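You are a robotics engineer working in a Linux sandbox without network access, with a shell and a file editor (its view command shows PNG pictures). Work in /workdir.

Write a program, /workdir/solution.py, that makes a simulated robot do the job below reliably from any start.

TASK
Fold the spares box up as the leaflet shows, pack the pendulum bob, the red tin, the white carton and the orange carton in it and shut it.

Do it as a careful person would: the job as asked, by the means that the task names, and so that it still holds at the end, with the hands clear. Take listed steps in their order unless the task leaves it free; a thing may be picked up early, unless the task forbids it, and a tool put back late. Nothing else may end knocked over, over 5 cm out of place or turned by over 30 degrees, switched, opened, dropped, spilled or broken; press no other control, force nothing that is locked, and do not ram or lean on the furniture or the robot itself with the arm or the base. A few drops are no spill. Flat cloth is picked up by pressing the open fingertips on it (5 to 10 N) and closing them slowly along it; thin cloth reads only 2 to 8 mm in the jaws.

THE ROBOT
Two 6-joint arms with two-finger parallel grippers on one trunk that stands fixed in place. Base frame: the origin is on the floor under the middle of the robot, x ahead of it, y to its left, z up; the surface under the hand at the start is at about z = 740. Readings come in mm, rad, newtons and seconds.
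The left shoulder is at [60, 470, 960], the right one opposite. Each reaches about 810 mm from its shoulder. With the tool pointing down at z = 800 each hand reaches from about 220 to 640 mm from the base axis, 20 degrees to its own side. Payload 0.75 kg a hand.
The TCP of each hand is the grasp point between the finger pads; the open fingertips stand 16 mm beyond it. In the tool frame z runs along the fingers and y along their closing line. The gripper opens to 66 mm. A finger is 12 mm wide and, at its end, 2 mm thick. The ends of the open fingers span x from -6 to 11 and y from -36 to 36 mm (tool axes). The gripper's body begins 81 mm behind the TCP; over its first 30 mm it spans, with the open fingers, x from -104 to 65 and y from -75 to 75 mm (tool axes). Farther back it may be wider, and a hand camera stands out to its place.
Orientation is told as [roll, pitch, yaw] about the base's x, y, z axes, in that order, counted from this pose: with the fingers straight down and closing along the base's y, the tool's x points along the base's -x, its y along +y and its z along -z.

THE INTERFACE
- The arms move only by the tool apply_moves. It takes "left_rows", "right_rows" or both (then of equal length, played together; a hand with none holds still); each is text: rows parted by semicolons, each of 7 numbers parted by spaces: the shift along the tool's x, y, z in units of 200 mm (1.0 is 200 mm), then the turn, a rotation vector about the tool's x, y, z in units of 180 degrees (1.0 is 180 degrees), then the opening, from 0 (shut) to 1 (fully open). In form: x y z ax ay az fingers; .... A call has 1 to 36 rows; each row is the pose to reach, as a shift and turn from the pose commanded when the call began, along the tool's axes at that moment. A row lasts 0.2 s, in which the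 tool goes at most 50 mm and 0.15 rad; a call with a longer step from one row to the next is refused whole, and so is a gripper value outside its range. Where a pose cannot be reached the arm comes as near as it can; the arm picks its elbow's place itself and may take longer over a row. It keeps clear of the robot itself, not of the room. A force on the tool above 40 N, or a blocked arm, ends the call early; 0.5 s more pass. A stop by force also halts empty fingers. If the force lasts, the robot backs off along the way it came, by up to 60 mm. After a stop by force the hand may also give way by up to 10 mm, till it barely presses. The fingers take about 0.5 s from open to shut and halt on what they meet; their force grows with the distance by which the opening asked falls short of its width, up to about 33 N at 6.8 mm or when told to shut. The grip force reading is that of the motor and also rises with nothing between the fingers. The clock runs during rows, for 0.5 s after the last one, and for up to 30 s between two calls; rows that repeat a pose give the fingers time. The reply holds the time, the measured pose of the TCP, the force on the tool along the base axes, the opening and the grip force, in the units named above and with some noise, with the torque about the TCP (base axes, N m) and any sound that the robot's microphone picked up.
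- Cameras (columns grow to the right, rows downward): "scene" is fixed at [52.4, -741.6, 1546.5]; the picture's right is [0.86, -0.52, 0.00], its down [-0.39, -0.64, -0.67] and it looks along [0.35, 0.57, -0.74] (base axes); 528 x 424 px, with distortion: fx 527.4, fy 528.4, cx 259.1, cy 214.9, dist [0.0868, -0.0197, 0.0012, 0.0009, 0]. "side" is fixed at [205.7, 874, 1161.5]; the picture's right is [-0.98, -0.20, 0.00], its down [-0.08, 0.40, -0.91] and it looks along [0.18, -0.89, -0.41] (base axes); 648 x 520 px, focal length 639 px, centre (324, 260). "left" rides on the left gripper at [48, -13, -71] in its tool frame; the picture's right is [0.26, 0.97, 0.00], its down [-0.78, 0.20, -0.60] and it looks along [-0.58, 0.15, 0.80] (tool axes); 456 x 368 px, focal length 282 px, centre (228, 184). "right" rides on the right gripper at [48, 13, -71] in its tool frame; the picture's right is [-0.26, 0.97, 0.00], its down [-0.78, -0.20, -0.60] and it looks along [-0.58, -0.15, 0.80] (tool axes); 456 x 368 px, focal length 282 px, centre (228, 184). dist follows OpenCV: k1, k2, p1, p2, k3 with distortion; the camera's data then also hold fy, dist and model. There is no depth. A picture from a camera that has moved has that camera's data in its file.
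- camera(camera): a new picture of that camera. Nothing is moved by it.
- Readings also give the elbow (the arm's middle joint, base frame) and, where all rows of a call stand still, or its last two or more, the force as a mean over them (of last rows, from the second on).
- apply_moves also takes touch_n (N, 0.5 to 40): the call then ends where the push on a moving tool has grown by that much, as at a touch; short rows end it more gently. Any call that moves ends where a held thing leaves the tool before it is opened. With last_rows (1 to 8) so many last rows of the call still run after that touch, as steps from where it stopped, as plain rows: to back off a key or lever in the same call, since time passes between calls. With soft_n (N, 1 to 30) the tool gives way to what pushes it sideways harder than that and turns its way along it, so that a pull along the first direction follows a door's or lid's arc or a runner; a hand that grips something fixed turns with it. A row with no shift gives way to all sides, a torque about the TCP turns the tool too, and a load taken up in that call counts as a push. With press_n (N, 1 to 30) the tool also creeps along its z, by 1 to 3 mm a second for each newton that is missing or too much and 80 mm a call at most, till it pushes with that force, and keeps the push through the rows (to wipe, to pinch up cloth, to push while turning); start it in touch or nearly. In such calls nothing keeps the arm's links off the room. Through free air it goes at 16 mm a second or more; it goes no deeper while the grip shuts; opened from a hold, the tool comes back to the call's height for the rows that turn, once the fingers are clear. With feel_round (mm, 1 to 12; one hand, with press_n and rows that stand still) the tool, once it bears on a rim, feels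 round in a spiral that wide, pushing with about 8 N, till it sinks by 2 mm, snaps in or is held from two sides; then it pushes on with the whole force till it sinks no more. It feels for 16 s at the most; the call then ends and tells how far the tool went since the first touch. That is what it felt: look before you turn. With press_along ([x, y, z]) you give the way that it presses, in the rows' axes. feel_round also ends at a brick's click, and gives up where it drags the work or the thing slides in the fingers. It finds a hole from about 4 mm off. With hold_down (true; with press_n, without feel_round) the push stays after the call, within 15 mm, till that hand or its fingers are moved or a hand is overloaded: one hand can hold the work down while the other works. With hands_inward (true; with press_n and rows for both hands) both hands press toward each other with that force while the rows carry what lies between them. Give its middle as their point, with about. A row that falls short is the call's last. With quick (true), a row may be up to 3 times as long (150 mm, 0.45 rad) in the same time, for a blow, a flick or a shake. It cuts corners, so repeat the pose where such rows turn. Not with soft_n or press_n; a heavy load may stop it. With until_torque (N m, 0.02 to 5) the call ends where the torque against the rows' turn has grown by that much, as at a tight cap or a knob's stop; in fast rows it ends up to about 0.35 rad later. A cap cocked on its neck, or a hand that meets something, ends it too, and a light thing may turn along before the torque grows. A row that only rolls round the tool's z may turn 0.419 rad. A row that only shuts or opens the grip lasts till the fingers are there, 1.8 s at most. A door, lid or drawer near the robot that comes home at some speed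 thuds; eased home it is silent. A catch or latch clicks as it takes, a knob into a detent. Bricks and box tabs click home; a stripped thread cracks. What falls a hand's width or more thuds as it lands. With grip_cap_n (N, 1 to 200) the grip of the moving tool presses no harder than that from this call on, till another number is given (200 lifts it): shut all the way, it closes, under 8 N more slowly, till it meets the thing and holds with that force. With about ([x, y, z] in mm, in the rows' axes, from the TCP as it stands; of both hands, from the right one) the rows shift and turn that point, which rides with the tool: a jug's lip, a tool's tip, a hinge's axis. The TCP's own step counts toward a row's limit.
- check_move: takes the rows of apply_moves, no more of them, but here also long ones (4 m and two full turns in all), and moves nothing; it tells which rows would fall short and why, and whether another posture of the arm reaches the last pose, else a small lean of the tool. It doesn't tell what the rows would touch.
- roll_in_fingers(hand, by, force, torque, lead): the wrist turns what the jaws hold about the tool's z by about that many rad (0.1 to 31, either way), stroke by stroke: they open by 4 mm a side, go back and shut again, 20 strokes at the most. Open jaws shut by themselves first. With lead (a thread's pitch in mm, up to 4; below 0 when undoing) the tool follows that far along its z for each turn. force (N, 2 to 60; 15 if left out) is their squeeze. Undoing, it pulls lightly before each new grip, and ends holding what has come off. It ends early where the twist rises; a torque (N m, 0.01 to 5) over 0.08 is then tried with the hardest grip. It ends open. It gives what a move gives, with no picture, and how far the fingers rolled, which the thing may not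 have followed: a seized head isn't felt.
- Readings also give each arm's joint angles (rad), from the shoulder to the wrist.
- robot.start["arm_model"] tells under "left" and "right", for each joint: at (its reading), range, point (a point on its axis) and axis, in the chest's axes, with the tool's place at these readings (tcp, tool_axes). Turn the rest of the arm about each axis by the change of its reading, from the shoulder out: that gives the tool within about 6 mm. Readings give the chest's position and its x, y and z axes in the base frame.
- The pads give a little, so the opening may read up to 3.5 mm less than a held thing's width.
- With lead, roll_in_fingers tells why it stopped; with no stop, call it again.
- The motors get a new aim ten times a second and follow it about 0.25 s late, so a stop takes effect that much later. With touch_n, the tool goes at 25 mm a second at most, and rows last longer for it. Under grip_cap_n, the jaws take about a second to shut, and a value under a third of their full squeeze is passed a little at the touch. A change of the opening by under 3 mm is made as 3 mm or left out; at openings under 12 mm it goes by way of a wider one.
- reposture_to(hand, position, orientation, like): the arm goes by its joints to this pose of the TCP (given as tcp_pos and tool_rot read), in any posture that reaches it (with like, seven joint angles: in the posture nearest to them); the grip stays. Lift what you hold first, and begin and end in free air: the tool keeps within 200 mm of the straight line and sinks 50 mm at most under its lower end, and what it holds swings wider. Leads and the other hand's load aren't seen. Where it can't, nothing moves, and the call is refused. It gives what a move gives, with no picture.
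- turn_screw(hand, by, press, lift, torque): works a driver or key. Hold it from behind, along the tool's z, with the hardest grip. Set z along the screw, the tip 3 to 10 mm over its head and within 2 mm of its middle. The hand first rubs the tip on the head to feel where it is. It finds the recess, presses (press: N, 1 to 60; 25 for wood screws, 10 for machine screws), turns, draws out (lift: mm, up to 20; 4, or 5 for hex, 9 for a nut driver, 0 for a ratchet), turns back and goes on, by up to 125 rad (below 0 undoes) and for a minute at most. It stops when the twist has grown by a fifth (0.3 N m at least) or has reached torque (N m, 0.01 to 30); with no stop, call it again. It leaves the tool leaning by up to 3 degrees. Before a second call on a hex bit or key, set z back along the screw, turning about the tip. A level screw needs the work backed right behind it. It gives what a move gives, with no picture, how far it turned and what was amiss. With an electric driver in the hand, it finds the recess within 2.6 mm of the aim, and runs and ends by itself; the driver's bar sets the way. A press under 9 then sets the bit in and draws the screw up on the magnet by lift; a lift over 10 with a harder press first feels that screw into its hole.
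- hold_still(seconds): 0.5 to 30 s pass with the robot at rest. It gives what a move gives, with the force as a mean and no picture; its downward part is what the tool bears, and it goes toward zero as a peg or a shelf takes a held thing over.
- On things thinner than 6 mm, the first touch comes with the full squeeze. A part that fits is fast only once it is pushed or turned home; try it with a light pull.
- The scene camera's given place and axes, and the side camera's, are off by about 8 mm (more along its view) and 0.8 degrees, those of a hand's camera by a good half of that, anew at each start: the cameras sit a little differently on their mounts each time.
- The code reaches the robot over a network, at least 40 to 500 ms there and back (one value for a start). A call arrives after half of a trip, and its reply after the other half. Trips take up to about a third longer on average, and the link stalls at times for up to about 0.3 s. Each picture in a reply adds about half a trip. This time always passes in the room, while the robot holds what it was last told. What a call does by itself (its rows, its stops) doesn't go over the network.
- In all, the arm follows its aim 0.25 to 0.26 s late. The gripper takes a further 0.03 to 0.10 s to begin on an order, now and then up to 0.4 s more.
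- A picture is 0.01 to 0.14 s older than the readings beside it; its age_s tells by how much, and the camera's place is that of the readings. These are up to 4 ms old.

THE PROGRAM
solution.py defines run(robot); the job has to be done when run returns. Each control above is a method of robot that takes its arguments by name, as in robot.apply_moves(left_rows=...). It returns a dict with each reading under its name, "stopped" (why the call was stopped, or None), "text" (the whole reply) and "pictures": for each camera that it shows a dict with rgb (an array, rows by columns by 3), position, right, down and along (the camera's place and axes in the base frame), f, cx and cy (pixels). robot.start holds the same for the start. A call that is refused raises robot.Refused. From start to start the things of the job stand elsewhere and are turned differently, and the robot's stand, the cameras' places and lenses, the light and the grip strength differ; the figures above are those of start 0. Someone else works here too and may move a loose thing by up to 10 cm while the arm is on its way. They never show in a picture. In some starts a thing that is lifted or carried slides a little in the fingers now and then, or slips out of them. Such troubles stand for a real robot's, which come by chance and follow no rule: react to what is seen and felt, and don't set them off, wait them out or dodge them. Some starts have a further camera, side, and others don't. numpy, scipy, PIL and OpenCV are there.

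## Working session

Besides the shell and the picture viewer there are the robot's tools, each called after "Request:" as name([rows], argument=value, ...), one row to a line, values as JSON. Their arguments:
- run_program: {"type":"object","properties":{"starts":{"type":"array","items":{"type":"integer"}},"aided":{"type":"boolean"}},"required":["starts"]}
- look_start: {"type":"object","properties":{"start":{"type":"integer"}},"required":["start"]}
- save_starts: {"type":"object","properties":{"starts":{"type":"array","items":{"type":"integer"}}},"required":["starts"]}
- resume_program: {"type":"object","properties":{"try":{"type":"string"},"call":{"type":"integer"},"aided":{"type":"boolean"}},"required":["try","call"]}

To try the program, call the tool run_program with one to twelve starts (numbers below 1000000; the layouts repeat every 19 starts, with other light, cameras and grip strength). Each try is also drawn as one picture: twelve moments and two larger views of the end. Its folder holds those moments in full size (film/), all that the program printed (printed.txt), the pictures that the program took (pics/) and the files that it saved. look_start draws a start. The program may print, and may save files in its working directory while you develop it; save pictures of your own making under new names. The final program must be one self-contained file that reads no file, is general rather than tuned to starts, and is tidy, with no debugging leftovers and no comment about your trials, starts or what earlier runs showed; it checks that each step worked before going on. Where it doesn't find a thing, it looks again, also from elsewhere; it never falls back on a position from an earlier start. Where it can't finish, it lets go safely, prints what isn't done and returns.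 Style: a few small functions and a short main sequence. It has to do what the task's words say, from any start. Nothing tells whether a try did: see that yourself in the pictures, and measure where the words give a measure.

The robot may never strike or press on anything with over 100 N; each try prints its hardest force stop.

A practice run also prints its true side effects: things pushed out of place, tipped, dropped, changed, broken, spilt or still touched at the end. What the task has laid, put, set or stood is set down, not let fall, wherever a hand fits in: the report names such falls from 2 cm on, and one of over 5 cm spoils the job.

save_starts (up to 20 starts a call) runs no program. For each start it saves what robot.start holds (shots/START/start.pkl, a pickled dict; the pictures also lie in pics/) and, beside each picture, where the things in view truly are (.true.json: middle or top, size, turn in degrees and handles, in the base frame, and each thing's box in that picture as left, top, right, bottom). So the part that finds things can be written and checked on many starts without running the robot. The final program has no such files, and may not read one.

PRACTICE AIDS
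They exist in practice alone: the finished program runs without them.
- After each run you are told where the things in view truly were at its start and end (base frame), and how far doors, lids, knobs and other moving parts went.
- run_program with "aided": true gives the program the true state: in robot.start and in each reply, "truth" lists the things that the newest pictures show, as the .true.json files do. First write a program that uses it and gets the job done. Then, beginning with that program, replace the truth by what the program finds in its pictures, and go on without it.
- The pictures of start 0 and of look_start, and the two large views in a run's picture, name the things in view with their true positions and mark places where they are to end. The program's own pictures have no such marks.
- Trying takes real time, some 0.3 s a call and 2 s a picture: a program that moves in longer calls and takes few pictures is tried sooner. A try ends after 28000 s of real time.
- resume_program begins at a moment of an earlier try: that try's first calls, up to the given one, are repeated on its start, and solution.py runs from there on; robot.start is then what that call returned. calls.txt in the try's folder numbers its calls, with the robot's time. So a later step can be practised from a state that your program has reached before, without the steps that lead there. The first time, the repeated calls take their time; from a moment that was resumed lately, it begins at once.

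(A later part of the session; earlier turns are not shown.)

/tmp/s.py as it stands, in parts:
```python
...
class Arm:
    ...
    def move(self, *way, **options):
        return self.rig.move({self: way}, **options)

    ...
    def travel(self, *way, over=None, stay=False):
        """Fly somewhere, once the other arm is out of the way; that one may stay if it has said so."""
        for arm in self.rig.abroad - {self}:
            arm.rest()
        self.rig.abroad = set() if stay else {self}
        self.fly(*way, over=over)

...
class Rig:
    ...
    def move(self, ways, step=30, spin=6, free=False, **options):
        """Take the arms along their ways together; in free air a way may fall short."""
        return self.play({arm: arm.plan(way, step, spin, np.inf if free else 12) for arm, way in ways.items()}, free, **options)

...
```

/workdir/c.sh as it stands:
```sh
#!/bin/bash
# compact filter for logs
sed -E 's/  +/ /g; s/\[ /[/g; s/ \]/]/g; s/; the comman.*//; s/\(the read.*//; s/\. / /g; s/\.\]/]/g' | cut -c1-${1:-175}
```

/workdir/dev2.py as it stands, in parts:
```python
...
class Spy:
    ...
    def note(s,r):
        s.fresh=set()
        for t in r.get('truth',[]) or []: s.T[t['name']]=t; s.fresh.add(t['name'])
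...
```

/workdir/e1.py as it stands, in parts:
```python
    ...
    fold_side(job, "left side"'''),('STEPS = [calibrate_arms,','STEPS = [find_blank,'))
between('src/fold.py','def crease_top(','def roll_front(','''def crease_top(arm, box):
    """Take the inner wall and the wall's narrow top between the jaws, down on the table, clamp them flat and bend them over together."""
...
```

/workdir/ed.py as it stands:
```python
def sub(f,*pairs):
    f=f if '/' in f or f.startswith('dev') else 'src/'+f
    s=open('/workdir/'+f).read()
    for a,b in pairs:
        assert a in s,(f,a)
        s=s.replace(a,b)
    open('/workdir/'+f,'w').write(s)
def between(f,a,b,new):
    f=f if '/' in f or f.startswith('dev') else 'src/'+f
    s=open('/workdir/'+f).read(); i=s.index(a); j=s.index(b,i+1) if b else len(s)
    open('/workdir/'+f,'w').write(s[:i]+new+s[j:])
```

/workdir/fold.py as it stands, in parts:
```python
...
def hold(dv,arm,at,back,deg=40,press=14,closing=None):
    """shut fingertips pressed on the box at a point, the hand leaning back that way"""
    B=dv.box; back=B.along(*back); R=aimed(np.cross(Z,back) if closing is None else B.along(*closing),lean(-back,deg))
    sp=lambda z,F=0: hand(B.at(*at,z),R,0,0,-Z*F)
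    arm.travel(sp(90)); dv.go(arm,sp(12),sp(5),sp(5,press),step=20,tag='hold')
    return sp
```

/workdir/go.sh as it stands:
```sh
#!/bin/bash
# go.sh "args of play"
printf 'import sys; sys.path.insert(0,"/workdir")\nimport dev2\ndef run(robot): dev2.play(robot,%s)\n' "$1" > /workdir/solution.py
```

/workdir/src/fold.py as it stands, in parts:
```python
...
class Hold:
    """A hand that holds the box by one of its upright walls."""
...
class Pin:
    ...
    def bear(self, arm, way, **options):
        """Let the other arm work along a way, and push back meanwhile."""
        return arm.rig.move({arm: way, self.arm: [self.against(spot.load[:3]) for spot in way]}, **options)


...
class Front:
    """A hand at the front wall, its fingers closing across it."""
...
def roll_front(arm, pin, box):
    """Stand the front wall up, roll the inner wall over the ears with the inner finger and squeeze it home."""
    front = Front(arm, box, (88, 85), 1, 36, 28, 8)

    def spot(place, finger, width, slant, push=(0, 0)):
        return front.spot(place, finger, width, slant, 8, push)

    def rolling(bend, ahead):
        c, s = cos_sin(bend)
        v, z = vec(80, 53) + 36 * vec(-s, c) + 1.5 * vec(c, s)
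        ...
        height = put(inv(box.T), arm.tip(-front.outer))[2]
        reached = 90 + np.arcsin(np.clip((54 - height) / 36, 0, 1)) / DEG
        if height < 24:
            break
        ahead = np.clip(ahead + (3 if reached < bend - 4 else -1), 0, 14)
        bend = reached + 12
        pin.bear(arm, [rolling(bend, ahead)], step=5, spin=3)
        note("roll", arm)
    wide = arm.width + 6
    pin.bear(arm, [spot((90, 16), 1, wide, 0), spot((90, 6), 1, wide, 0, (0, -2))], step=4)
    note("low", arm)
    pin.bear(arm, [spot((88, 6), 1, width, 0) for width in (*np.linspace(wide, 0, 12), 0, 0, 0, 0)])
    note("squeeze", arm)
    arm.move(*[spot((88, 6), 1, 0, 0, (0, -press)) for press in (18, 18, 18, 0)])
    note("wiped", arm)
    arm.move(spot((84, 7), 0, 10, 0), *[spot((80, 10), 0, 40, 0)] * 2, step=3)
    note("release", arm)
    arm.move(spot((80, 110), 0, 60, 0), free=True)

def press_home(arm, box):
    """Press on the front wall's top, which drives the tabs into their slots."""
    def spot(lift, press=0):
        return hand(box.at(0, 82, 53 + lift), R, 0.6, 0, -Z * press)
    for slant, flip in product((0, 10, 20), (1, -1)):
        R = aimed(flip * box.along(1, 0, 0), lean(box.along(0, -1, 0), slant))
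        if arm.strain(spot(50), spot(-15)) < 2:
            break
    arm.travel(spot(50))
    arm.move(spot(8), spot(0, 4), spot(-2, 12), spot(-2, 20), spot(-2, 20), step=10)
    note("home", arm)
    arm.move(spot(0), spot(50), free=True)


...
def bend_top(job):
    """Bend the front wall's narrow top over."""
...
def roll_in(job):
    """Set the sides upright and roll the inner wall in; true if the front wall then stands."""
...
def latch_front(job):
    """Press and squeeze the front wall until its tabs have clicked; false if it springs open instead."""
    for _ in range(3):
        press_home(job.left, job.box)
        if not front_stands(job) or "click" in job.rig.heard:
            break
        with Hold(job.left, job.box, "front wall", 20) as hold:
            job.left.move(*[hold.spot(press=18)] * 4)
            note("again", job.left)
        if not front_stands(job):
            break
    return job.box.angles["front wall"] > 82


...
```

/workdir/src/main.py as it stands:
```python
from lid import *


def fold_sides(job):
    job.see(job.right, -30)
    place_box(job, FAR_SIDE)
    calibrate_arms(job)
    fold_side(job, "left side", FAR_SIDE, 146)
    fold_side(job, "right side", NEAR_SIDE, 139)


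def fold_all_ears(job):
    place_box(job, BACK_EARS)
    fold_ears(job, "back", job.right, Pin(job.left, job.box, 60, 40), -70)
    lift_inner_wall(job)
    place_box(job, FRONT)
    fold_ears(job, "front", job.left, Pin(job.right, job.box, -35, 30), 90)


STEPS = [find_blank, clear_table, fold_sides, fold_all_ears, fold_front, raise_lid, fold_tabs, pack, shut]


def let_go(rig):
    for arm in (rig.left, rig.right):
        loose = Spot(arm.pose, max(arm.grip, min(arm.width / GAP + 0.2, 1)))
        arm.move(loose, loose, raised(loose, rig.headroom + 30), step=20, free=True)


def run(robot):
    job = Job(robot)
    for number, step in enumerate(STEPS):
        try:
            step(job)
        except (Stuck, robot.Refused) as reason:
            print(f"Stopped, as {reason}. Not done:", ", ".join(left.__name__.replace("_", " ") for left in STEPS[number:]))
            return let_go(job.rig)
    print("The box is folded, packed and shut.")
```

Request:
resume_program(try="111_start199", call=530, aided=true)

```text
start 199: the program ran to its end; ended at 1283 s after 14 calls; force stops 0; side effects: none; picture: runs/113_start199/film.png
truly, at the start (base frame, mm): spares box middle [470.0, -302.0, 741.0], turned 166.0 degrees; pendulum bob middle [610.0, -37.0, 749.0], turned 49.0 degrees; spares box inside top [470.0, -304.0, 743.0], turned 166.0 degrees; red tin middle [394.0, -54.0, 749.0], turned -34.0 degrees; white carton middle [310.0, 267.0, 749.0], turned 104.0 degrees; orange carton middle [503.0, 56.0, 750.0], turned 85.0 degrees; spares box right front ear middle [389.0, -167.0, 741.0], turned to -0.0 degrees (shut 90.0, open 0.0); spares box right side middle [362.0, -276.0, 741.0], turned to 0.0 degrees (shut 90.0, open 0.0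); spares box front wall middle [496.0, -194.0, 741.0], turned to -0.0 degrees (shut 90.0, open 0.0); spares box wall top middle [503.0, -167.0, 741.0], turned to -0.0 degrees (shut 90.0, open 0.0); spares box inner wall middle [509.0, -140.0, 741.0], turned to 0.0 degrees (shut 90.0, open 0.0); spares box right back ear middle [336.0, -384.0, 741.0], turned to 0.0 degrees (shut 90.0, open 0.0); spares box back wall middle [444.0, -410.0, 741.0], turned to -0.0 degrees (shut 90.0, open 0.0); pendulum spider middle [502.0, 230.0, 765.0], turned -92.0 degrees; spares box left front ear middle [605.0, -219.0, 741.0], turned to -0.0 degrees (shut 90.0, open 0.0); spares box left side middle [578.0, -328.0, 741.0], turned to 0.0 degrees (shut 90.0, open 0.0)
truly, at the end (base frame, mm): spares box middle [377.0, -34.0, 741.0], turned 176.0 degrees; pendulum bob middle [336.0, 510.0, 749.0], turned 130.0 degrees; spares box inside top [377.0, -36.0, 743.0], turned 176.0 degrees; red tin middle [397.0, 271.0, 749.0], turned -8.0 degrees; white carton middle [310.0, 267.0, 749.0], turned 104.0 degrees; orange carton middle [341.0, 392.0, 750.0], turned 112.0 degrees; spares box wall top middle [383.0, 49.0, 791.0], turned to 86.4 degrees (shut 90.0, open 0.0); spares box inner wall middle [383.0, 46.0, 767.0], turned to 92.7 degrees (shut 90.0, open 0.0); spares box front wall middle [383.0, 53.0, 766.0], turned to 89.4 degrees (shut 90.0, open 0.0); spares box right side middle [290.0, -28.0, 766.0], turned to 89.0 degrees (shut 90.0, open 0.0); spares box left side middle [464.0, -40.0, 766.0], turned to 89.0 degrees (shut 90.0, open 0.0); spares box right back ear middle [311.0, -118.0, 766.0], turned to 77.8 degrees (shut 90.0, open 0.0); spares box left back ear middle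 [430.0, -126.0, 766.0], turned to 80.3 degrees (shut 90.0, open 0.0); spares box back wall middle [369.0, -145.0, 741.0], turned to -0.0 degrees (shut 90.0, open 0.0); pendulum spider middle [502.0, 230.0, 765.0], turned -92.0 degrees; yellow carton middle [360.0, -735.0, 750.0], turned -10.0 degrees
truly, parts that move: spares box right front ear turns from 90 (shut) to 0 (open) degrees: -0 at the start, -0 to -0 on the way, -0 at the end; spares box right side turns from 90 (shut) to 0 (open) degrees: 0 at the start, 0 to 89 on the way, 89 at the end; spares box front wall turns from 90 (shut) to 0 (open) degrees: -0 at the start, -0 to 89.9 on the way, 89.4 at the end; spares box wall top turns from 90 (shut) to 0 (open) degrees: -0 at the start, -0 to 86.4 on the way, 86.4 at the end; spares box inner wall turns from 90 (shut) to 0 (open) degrees: 0 at the start, 0 to 108.1 on the way, 92.7 at the end; spares box right back ear turns from 90 (shut) to 0 (open) degrees: 0 at the start, 0 to 77.9 on the way, 77.8 at the end; spares box back wall turns from 90 (shut) to 0 (open) degrees: -0 at the start, -1.2 to -0 on the way, -0 at the end; spares box left front ear turns from 90 (shut) to 0 (open) degrees: -0 at the start, -0 to -0 on the way, -0 at the end
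```

Request:
resume_program(try="111_start199", call=530, aided=true)

```text
start 199: the program ran to its end; ended at 1283 s after 14 calls; force stops 0; side effects: none; picture: runs/114_start199/film.png
truly, at the start (base frame, mm): spares box middle [470.0, -302.0, 741.0], turned 166.0 degrees; pendulum bob middle [610.0, -37.0, 749.0], turned 49.0 degrees; spares box inside top [470.0, -304.0, 743.0], turned 166.0 degrees; red tin middle [394.0, -54.0, 749.0], turned -34.0 degrees; white carton middle [310.0, 267.0, 749.0], turned 104.0 degrees; orange carton middle [503.0, 56.0, 750.0], turned 85.0 degrees; spares box right front ear middle [389.0, -167.0, 741.0], turned to -0.0 degrees (shut 90.0, open 0.0); spares box right side middle [362.0, -276.0, 741.0], turned to 0.0 degrees (shut 90.0, open 0.0); spares box front wall middle [496.0, -194.0, 741.0], turned to -0.0 degrees (shut 90.0, open 0.0); spares box wall top middle [503.0, -167.0, 741.0], turned to -0.0 degrees (shut 90.0, open 0.0); spares box inner wall middle [509.0, -140.0, 741.0], turned to 0.0 degrees (shut 90.0, open 0.0); spares box right back ear middle [336.0, -384.0, 741.0], turned to 0.0 degrees (shut 90.0, open 0.0); spares box back wall middle [444.0, -410.0, 741.0], turned to -0.0 degrees (shut 90.0, open 0.0); pendulum spider middle [502.0, 230.0, 765.0], turned -92.0 degrees; spares box left front ear middle [605.0, -219.0, 741.0], turned to -0.0 degrees (shut 90.0, open 0.0); spares box left side middle [578.0, -328.0, 741.0], turned to 0.0 degrees (shut 90.0, open 0.0)
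truly, at the end (base frame, mm): spares box middle [376.0, -33.0, 742.0], turned 176.0 degrees; pendulum bob middle [336.0, 510.0, 749.0], turned 130.0 degrees; spares box inside top [376.0, -35.0, 743.0], turned 176.0 degrees; red tin middle [397.0, 271.0, 749.0], turned -8.0 degrees; white carton middle [310.0, 267.0, 749.0], turned 104.0 degrees; orange carton middle [341.0, 392.0, 750.0], turned 112.0 degrees; spares box wall top middle [382.0, 50.0, 791.0], turned to 86.4 degrees (shut 90.0, open 0.0); spares box inner wall middle [382.0, 47.0, 767.0], turned to 92.7 degrees (shut 90.0, open 0.0); spares box front wall middle [382.0, 54.0, 766.0], turned to 89.4 degrees (shut 90.0, open 0.0); spares box right side middle [289.0, -26.0, 766.0], turned to 89.0 degrees (shut 90.0, open 0.0); spares box left side middle [462.0, -40.0, 766.0], turned to 89.0 degrees (shut 90.0, open 0.0); spares box left back ear middle [429.0, -125.0, 766.0], turned to 80.3 degrees (shut 90.0, open 0.0); spares box right back ear middle [309.0, -117.0, 766.0], turned to 77.8 degrees (shut 90.0, open 0.0); spares box back wall middle [367.0, -144.0, 742.0], turned to -0.0 degrees (shut 90.0, open 0.0); pendulum spider middle [502.0, 230.0, 765.0], turned -92.0 degrees; yellow carton middle [360.0, -735.0, 750.0], turned -10.0 degrees
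truly, parts that move: spares box right front ear turns from 90 (shut) to 0 (open) degrees: -0 at the start, -0 to -0 on the way, -0 at the end; spares box right side turns from 90 (shut) to 0 (open) degrees: 0 at the start, 0 to 89 on the way, 89 at the end; spares box front wall turns from 90 (shut) to 0 (open) degrees: -0 at the start, -0 to 90.2 on the way, 89.4 at the end; spares box wall top turns from 90 (shut) to 0 (open) degrees: -0 at the start, -0 to 86.4 on the way, 86.4 at the end; spares box inner wall turns from 90 (shut) to 0 (open) degrees: 0 at the start, 0 to 108.1 on the way, 92.7 at the end; spares box right back ear turns from 90 (shut) to 0 (open) degrees: 0 at the start, 0 to 77.9 on the way, 77.8 at the end; spares box back wall turns from 90 (shut) to 0 (open) degrees: -0 at the start, -0.9 to -0 on the way, -0 at the end; spares box left front ear turns from 90 (shut) to 0 (open) degrees: -0 at the start, -0 to -0 on the way, -0 at the end
```

```bash
cd /workdir; for d in runs/11[34]*; do echo "## $d"; cat $d/log.txt | ./c.sh 150; done
```

```text
## runs/113_start199
533 hard5 [0.6 85.8 21.6] [0.6 75.8 21.8] [8 -12 1] g 8.4 24.9 box 375 -32 -4 t1 | F=90 T=73 I=107
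535 light [0.6 87 21.1] [0.5 76.4 21.3] [7 -8 0] g 9.0 6.5 box 375 -31 -4 t1 | F=90 T=74 I=106
!! 536 heard: click, click
537 wiped [0.5 87.2 20.6] [0.4 76.4 20.8] [2 -1 10] g 9.2 5.5 box 375 -31 -4 | F=90 T=80 I=100
539 release [-1 96 13.6] [-1 55.9 13.9] [-5 7 2] g 38.5 0.1 box 377 -34 -4 | F=90 T=80 I=98
543 home [21.1 82.5 52.2] [-21.7 82.2 52.1] [-1 3 23] g 41.2 0.1 box 377 -34 -4 | F=90 T=85 I=94
== latch done at call 544, 1283 s, real 13 s cpu 0
ALL DONE
## runs/114_start199
533 hard12 [-0.5 86.7 18.4] [-0.6 76.8 18.5] [8 -12 1] g 8.3 24.9 box 374 -32 -4 t1 | F=90 T=73 I=107
535 light [-0.5 87.2 18.7] [-0.5 77.1 18.8] [9 -11 0] g 8.5 13.1 box 374 -31 -4 t1 | F=90 T=73 I=107
537 wiped [-0.8 87.3 17.9] [-0.9 77 18.1] [5 -5 14] g 8.7 13.9 box 374 -31 -4 t1 | F=90 T=78 I=103
!! 538 heard: click, click
539 release [-1.2 96.1 12.4] [-1.1 56.4 12.5] [-8 12 3] g 38.1 0.0 box 376 -33 -4 | F=90 T=80 I=99
543 home [22.1 82.7 52.2] [-19.1 82.7 52.1] [-2 1 23] g 39.6 0.0 box 376 -33 -4 | F=90 T=85 I=94
== latch done at call 544, 1283 s, real 13 s cpu 0
ALL DONE
```

```bash
cd /workdir; python3 - <<'EOF'
from ed import *
between('src/fold.py','''    wide = arm.width + 6
    pin.bear(arm, [spot((90, 16)''','def press_home(','''    squeeze_front(arm, front)


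def squeeze_front(arm, front):
    """Squeeze the rolled wall shut, low down; then ease the grip and press down, so that the tabs slip into their slots."""
    def spot(v, height, width, press=0):
        return front.spot((v, height), 1, width, 0, 8, (0, -press))
    wide = arm.width + 6
    arm.move(spot(90, 16, wide), spot(90, 6, wide, 2), step=4)
    note("low", arm)
    arm.move(*[spot(88, 6, width) for width in (*np.linspace(wide, 0, 12), 0, 0, 0, 0)])
    note("squeeze", arm)
    arm.move(*[spot(88, 6, 0, press) for press in (0, 0, 0, 0, 8, 14, 14, 14, 14, 0)], grip_cap_n=6)
    note("wiped", arm)
    arm.move(spot(89, 7, 10), *[spot(100, 10, 40)] * 2, step=3)
    note("release", arm)
    arm.move(spot(110, 110, 60), free=True, grip_cap_n=200)


''')
sub('src/fold.py',
('''        with Hold(job.left, job.box, "front wall", 20) as hold:
            job.left.move(*[hold.spot(press=18)] * 4)
            note("again", job.left)
''','''        front = Front(job.left, job.box, (88, 85), 1, 36, 28, 8)
        job.left.travel(front.spot((90, 90), 1, 34, 0, 8))
        squeeze_front(job.left, front)
'''),
('"""Stand the front wall up, roll the inner wall over the ears with the inner finger and squeeze it home."""','"""Stand the front wall up, roll the inner wall over the ears with the inner finger, and squeeze it home."""'))
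EOF
cat > exp.py <<'EOF'
from main import *
import os, fold
def before_crease(job): pass
def crease(job): bend_top(job)
crease.show='F T I'
def roll(job):
    print(roll_in(job), job.rig.heard); job.rig.heard=""; print(latch_front(job))
roll.show='F T I LS RS'
def latch(job): pass
EOF
./go.sh "steps=['find_blank','clear_table','fold_sides','fold_all_ears','before_crease','crease','roll','latch'],verbose=('crease','stood','low','squeeze','wiped','release','home','again'),pics=True,resume=('102_start197',443)"
```

```text
(no output)
```

Request:
resume_program(try="102_start197", call=443, aided=true)

```text
start 197: the program ran to its end; ended at 1219 s after 136 calls; force stops 0; side effects: none; picture: runs/115_start197/film.png
truly, at the start (base frame, mm): spares box middle [303.0, -229.0, 741.0], turned 157.0 degrees; pendulum bob middle [244.0, 44.0, 749.0], turned -139.0 degrees; spares box inside top [302.0, -230.0, 743.0], turned 157.0 degrees; red tin middle [601.0, 103.0, 749.0], turned -89.0 degrees; white carton middle [240.0, 268.0, 749.0], turned 116.0 degrees; orange carton middle [409.0, 41.0, 750.0], turned -79.0 degrees; pendulum spider middle [402.0, 330.0, 765.0], turned -92.0 degrees; spares box front wall middle [347.0, -126.0, 741.0], turned to -0.0 degrees (shut 90.0, open 0.0); spares box wall top middle [357.0, -101.0, 741.0], turned to -0.0 degrees (shut 90.0, open 0.0); spares box inner wall middle [368.0, -75.0, 741.0], turned to -0.0 degrees (shut 90.0, open 0.0); spares box right front ear middle [245.0, -82.0, 741.0], turned to -0.0 degrees (shut 90.0, open 0.0); spares box left front ear middle [449.0, -169.0, 741.0], turned to -0.0 degrees (shut 90.0, open 0.0); spares box right side middle [201.0, -185.0, 741.0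], turned to 0.0 degrees (shut 90.0, open 0.0); spares box left side middle [405.0, -272.0, 741.0], turned to -0.0 degrees (shut 90.0, open 0.0); spares box back wall middle [259.0, -331.0, 741.0], turned to -0.0 degrees (shut 90.0, open 0.0); gilt bezel ring middle [570.0, 395.0, 748.0], turned -90.0 degrees
truly, at the end (base frame, mm): spares box middle [384.0, -33.0, 742.0], turned 178.0 degrees; pendulum bob middle [315.0, 328.0, 749.0], turned -102.0 degrees; spares box inside top [384.0, -35.0, 743.0], turned 178.0 degrees; red tin middle [410.0, 469.0, 749.0], turned -81.0 degrees; white carton middle [240.0, 268.0, 749.0], turned 116.0 degrees; orange carton middle [313.0, 427.0, 750.0], turned -36.0 degrees; spares box wall top middle [388.0, 51.0, 791.0], turned to 89.6 degrees (shut 90.0, open 0.0); spares box right front ear middle [330.0, 53.0, 766.0], turned to 89.6 degrees (shut 90.0, open 0.0); spares box right side middle [297.0, -29.0, 766.0], turned to 89.2 degrees (shut 90.0, open 0.0); yellow carton middle [260.0, -635.0, 750.0], turned -10.0 degrees; spares box inner wall middle [388.0, 47.0, 766.0], turned to 89.5 degrees (shut 90.0, open 0.0); spares box front wall middle [388.0, 54.0, 766.0], turned to 89.4 degrees (shut 90.0, open 0.0); green carton middle [400.0, -640.0, 749.0], turned 7.0 degrees; spares box left front ear middle [445.0, 48.0, 766.0], turned to 89.6 degrees (shut 90.0, open 0.0); spares box right back ear middle [320.0, -120.0, 766.0], turned to 76.6 degrees (shut 90.0, open 0.0); spares box left side middle [471.0, -37.0, 766.0], turned to 89.2 degrees (shut 90.0, open 0.0)
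truly, parts that move: spares box front wall turns from 90 (shut) to 0 (open) degrees: -0 at the start, -0.4 to 91.8 on the way, 89.4 at the end; spares box wall top turns from 90 (shut) to 0 (open) degrees: -0 at the start, -0.1 to 107.1 on the way, 89.6 at the end; spares box inner wall turns from 90 (shut) to 0 (open) degrees: -0 at the start, -0 to 107.8 on the way, 89.5 at the end; spares box right front ear turns from 90 (shut) to 0 (open) degrees: -0 at the start, -6.6 to 151.3 on the way, 89.6 at the end; spares box left front ear turns from 90 (shut) to 0 (open) degrees: -0 at the start, -8.4 to 156.1 on the way, 89.6 at the end; spares box right side turns from 90 (shut) to 0 (open) degrees: 0 at the start, 0 to 137.8 on the way, 89.2 at the end; spares box left side turns from 90 (shut) to 0 (open) degrees: -0 at the start, -0 to 138.6 on the way, 89.2 at the end; spares box back wall turns from 90 (shut) to 0 (open) degrees: -0 at the start, -0.3 to 0.2 on the way, -0.1 at the end
True click, click
True
```

```bash
cd /workdir; for d in runs/115*; do echo "## $d"; cat $d/log.txt | ./c.sh 130; done
```

```text
## runs/115_start197
447 see [-0.6 -1.2 0.1] n424 m0.1% box 373 -27 -3 | F=40(+6) T=1 I=15(-11)
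450 narrow [2.9 121.2 30] [2.9 116.8 32.6] [-6 4 6] g 3.4 27.6 box 374 -28 -3 | F=44 T=10 I=14
452 flat [1.5 137.5 0] [1.6 131.2 3.7] [-4 2 9] g 5.7 26.8 box 374 -27 -3 | F=3 T=55 I=14
454 bent [1.4 138.2 4.7] [1.4 134.4 2.2] [-12 15 15] g 2.9 27.3 box 374 -27 -2 | T=103 I=22
461 see [-0.2 -0.3 -0.5] n596 m0.0% box 374 -33 -2 | F=13 T=63(+6) I=11(-3)
== crease done at call 461, 1012 s, real 33 s cpu 1
468 see [0.6 -0.7 -0.5] n544 m0.0% box 374 -33 -2 | F=13 T=63(+7) I~11(-4) RS=81 LS=80
477 see [-0.4 -0.2 -0.4] n568 m0.1% box 374 -33 -2 | F=13 T=63(+8) I~11(-6) RS=81 LS=83
486 see [-0.1 -0.3 -0.3] n574 m0.0% box 374 -33 -2 | F=13 T=63(+8) I~11(-6) RS=82 LS=83
491 stood [8.5 87.8 35.6] [3.3 45.6 68.8] [-6 10 7] g 52.3 0.3 box 375 -33 -2 | F=92 T=53 I=15 RS=81 LS=82
!! 495 STOP row 2 (left hand): the held thing left the tool
!! 497 STOP row 1 (left hand): the held thing left the tool
500 low [0.3 88.7 7.3] [0.3 57.2 7.3] [-4 3 7] g 29.9 1.0 box 376 -34 -3 | F=89 T=97 I=58 RS=90 LS=90
502 squeeze [0.7 87.1 8.7] [0.6 77.2 8.8] [10 -15 -4] g 8.3 19.7 box 376 -34 -3 | F=90 T=72 I=108 RS=88 LS=88
504 wiped [0.4 87.8 8.7] [0.3 77.9 8.8] [7 -11 0] g 8.3 19.5 box 375 -34 -3 | F=90 T=73 I=107 RS=88 LS=88
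506 release [-0 99.8 10.1] [0.1 59.7 10.1] [-4 5 3] g 38.5 0.0 box 375 -34 -3 | F=90 T=80 I=99 RS=89 LS=89
!! 507 heard: click, click
513 see [-1.4 -0.4 0.4] n555 m0.1% box 376 -34 -3 | F=90 T=80 I=99 RS=89 LS=89
516 home [18.6 79.8 50.5] [-22.8 79.8 50.7] [-2 5 21] g 39.8 0.0 box 376 -34 -3 | F=90 T=89 I=90 RS=89 LS=89
521 see [-0.5 -1.2 0.4] n597 m0.1% box 375 -33 -3 | F=89 T=89(-10) I=90(+8) RS=89 LS=89
524 low [1.8 85.9 8.7] [1.7 49.2 9.1] [2 -2 4] g 35.1 0.0 box 376 -37 -3 | F=89 T=89 I=90 RS=89 LS=89
526 squeeze [0.6 91 5] [0.5 80.8 5] [10 -12 -1] g 8.6 16.1 box 376 -31 -3 | F=90 T=89 I=91 RS=89 LS=89
528 wiped [-0.2 92.2 5.4] [-0.3 82 5.4] [7 -11 0] g 8.6 14.9 box 376 -30 -3 | F=90 T=89 I=91 RS=89 LS=89
530 release [1.7 97.3 13] [1.7 57.6 13.3] [-7 11 2] g 38.2 0.1 box 379 -34 -3 | F=89 T=89 I=90 RS=89 LS=89
535 see [-1 0.1 0.5] n568 m0.0% box 379 -34 -3 | F=89 T=89(-9) I=90(+8) RS=89 LS=89
538 home [20.9 81.9 51.5] [-20.5 82.1 51.5] [-2 3 19] g 39.8 0.0 box 379 -34 -3 | F=90 T=90 I=90 RS=89 LS=89
543 see [-0.9 0.3 0.4] n586 m0.0% box 379 -34 -3 | F=89 T=90(-11) I=89(+9) RS=89 LS=89
546 low [1 87.3 8.4] [0.8 50.3 8.7] [-1 -1 4] g 35.4 0.1 box 379 -35 -3 | F=89 T=90 I=89 RS=89 LS=89
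548 squeeze [0.2 90.2 6.1] [0.1 80 6.1] [9 -12 -1] g 8.6 15.4 box 379 -31 -3 | F=90 T=90 I=90 RS=89 LS=89
550 wiped [-0.1 91.7 5.7] [-0.2 81.5 5.7] [7 -10 0] g 8.6 16.2 box 379 -30 -3 | F=90 T=90 I=90 RS=89 LS=89
552 release [2.4 96.1 15.4] [2.4 56.3 15.9] [-9 11 2] g 38.2 0.2 box 382 -34 -3 | F=89 T=90 I=90 RS=89 LS=89
557 see [-1.2 0.1 0.4] n587 m0.0% box 382 -34 -3 | F=89 T=90(-10) I=90(+8) RS=89 LS=89
560 home [20.3 81.4 51.6] [-20.6 81.6 51.7] [-3 3 15] g 39.3 0.3 box 382 -34 -3 | F=90 T=90 I=89 RS=89 LS=89
565 see [-0.8 0.6 0.4] n595 m0.1% box 382 -34 -3 | F=89 T=90(-11) I=89(+9) RS=89 LS=89
568 low [0.9 88.2 9.4] [0.9 51.5 9.6] [1 0 5] g 35.1 0.1 box 382 -34 -3 | F=89 T=90 I=89 RS=89 LS=89
570 squeeze [-0.6 90.4 6.6] [-0.7 80.2 6.7] [10 -14 -1] g 8.6 16.7 box 381 -31 -3 | F=90 T=90 I=90 RS=89 LS=89
572 wiped [0 92.7 6.7] [-0.1 82.5 6.7] [4 -5 0] g 8.6 17.0 box 382 -29 -3 | F=90 T=90 I=90 RS=89 LS=89
574 release [1.4 97 14.1] [1.3 57.2 14.4] [-9 10 3] g 38.2 0.1 box 384 -33 -2 | F=89 T=90 I=90 RS=89 LS=89
579 see [-0.8 0.6 -0.6] n602 m0.1% box 384 -33 -2 | F=89 T=90(-10) I=90(+8) RS=89 LS=89
== roll done at call 579, 1218 s, real 164 s cpu 10
== latch done at call 579, 1218 s, real 164 s cpu 10
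ALL DONE
```

```bash
cd /workdir; python3 - <<'EOF'
from ed import *
sub('src/fold.py',("(*np.linspace(wide, 0, 12), 0, 0, 0, 0)","(*np.arange(wide, 12, -3.5), 0, 0, 0, 0, 0)"))
EOF
cat > exp.py <<'EOF'
from main import *
import os, fold
def before_crease(job): pass
def crease(job): bend_top(job)
crease.show='F T I'
def roll(job):
    print(roll_in(job) and latch_front(job))
roll.show='F T I LS RS'
def latch(job): pass
EOF
./go.sh "steps=['find_blank','clear_table','fold_sides','fold_all_ears','before_crease','crease','roll','latch'],verbose=('bent','low','squeeze','wiped','release','home','again'),pics=True,resume=('102_start197',443)"
```

```text
(no output)
```

Request:
resume_program(try="102_start197", call=443, aided=true)

```text
start 197: the program ran to its end; ended at 1119 s after 75 calls; force stops 0; side effects: none; picture: runs/116_start197/film.png
truly, at the start (base frame, mm): spares box middle [303.0, -229.0, 741.0], turned 157.0 degrees; pendulum bob middle [244.0, 44.0, 749.0], turned -139.0 degrees; spares box inside top [302.0, -230.0, 743.0], turned 157.0 degrees; red tin middle [601.0, 103.0, 749.0], turned -89.0 degrees; white carton middle [240.0, 268.0, 749.0], turned 116.0 degrees; orange carton middle [409.0, 41.0, 750.0], turned -79.0 degrees; pendulum spider middle [402.0, 330.0, 765.0], turned -92.0 degrees; spares box front wall middle [347.0, -126.0, 741.0], turned to -0.0 degrees (shut 90.0, open 0.0); spares box wall top middle [357.0, -101.0, 741.0], turned to -0.0 degrees (shut 90.0, open 0.0); spares box inner wall middle [368.0, -75.0, 741.0], turned to -0.0 degrees (shut 90.0, open 0.0); spares box right front ear middle [245.0, -82.0, 741.0], turned to -0.0 degrees (shut 90.0, open 0.0); spares box left front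 ear middle [449.0, -169.0, 741.0], turned to -0.0 degrees (shut 90.0, open 0.0); spares box right side middle [201.0, -185.0, 741.0], turned to 0.0 degrees (shut 90.0, open 0.0); spares box left side middle [405.0, -272.0, 741.0], turned to -0.0 degrees (shut 90.0, open 0.0); spares box back wall middle [259.0, -331.0, 741.0], turned to -0.0 degrees (shut 90.0, open 0.0); gilt bezel ring middle [570.0, 395.0, 748.0], turned -90.0 degrees
truly, at the end (base frame, mm): spares box middle [372.0, -31.0, 742.0], turned 178.0 degrees; pendulum bob middle [315.0, 328.0, 749.0], turned -102.0 degrees; spares box inside top [372.0, -33.0, 743.0], turned 178.0 degrees; red tin middle [410.0, 469.0, 749.0], turned -81.0 degrees; white carton middle [240.0, 268.0, 749.0], turned 116.0 degrees; orange carton middle [313.0, 427.0, 750.0], turned -36.0 degrees; spares box wall top middle [375.0, 53.0, 791.0], turned to 87.1 degrees (shut 90.0, open 0.0); spares box right front ear middle [318.0, 55.0, 767.0], turned to 89.6 degrees (shut 90.0, open 0.0); spares box right side middle [285.0, -28.0, 766.0], turned to 89.0 degrees (shut 90.0, open 0.0); yellow carton middle [260.0, -635.0, 750.0], turned -10.0 degrees; spares box inner wall middle [375.0, 49.0, 767.0], turned to 92.1 degrees (shut 90.0, open 0.0); spares box front wall middle [375.0, 56.0, 766.0], turned to 89.4 degrees (shut 90.0, open 0.0); green carton middle [400.0, -640.0, 749.0], turned 7.0 degrees; spares box left front ear middle [433.0, 50.0, 767.0], turned to 89.6 degrees (shut 90.0, open 0.0); spares box right back ear middle [309.0, -118.0, 766.0], turned to 76.8 degrees (shut 90.0, open 0.0); spares box left side middle [459.0, -34.0, 766.0], turned to 89.0 degrees (shut 90.0, open 0.0)
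truly, parts that move: spares box front wall turns from 90 (shut) to 0 (open) degrees: -0 at the start, -0 to 89.8 on the way, 89.4 at the end; spares box wall top turns from 90 (shut) to 0 (open) degrees: -0 at the start, -0 to 109.2 on the way, 87.1 at the end; spares box inner wall turns from 90 (shut) to 0 (open) degrees: -0 at the start, -0 to 107.4 on the way, 92.1 at the end; spares box right front ear turns from 90 (shut) to 0 (open) degrees: -0 at the start, -0 to 100.1 on the way, 89.6 at the end; spares box left front ear turns from 90 (shut) to 0 (open) degrees: -0 at the start, -0 to 98.2 on the way, 89.6 at the end; spares box right side turns from 90 (shut) to 0 (open) degrees: 0 at the start, 0 to 91 on the way, 89 at the end; spares box left side turns from 90 (shut) to 0 (open) degrees: -0 at the start, -0 to 90.8 on the way, 89 at the end; spares box back wall turns from 90 (shut) to 0 (open) degrees: -0 at the start, -0.6 to 0.1 on the way, -0.1 at the end
True
```

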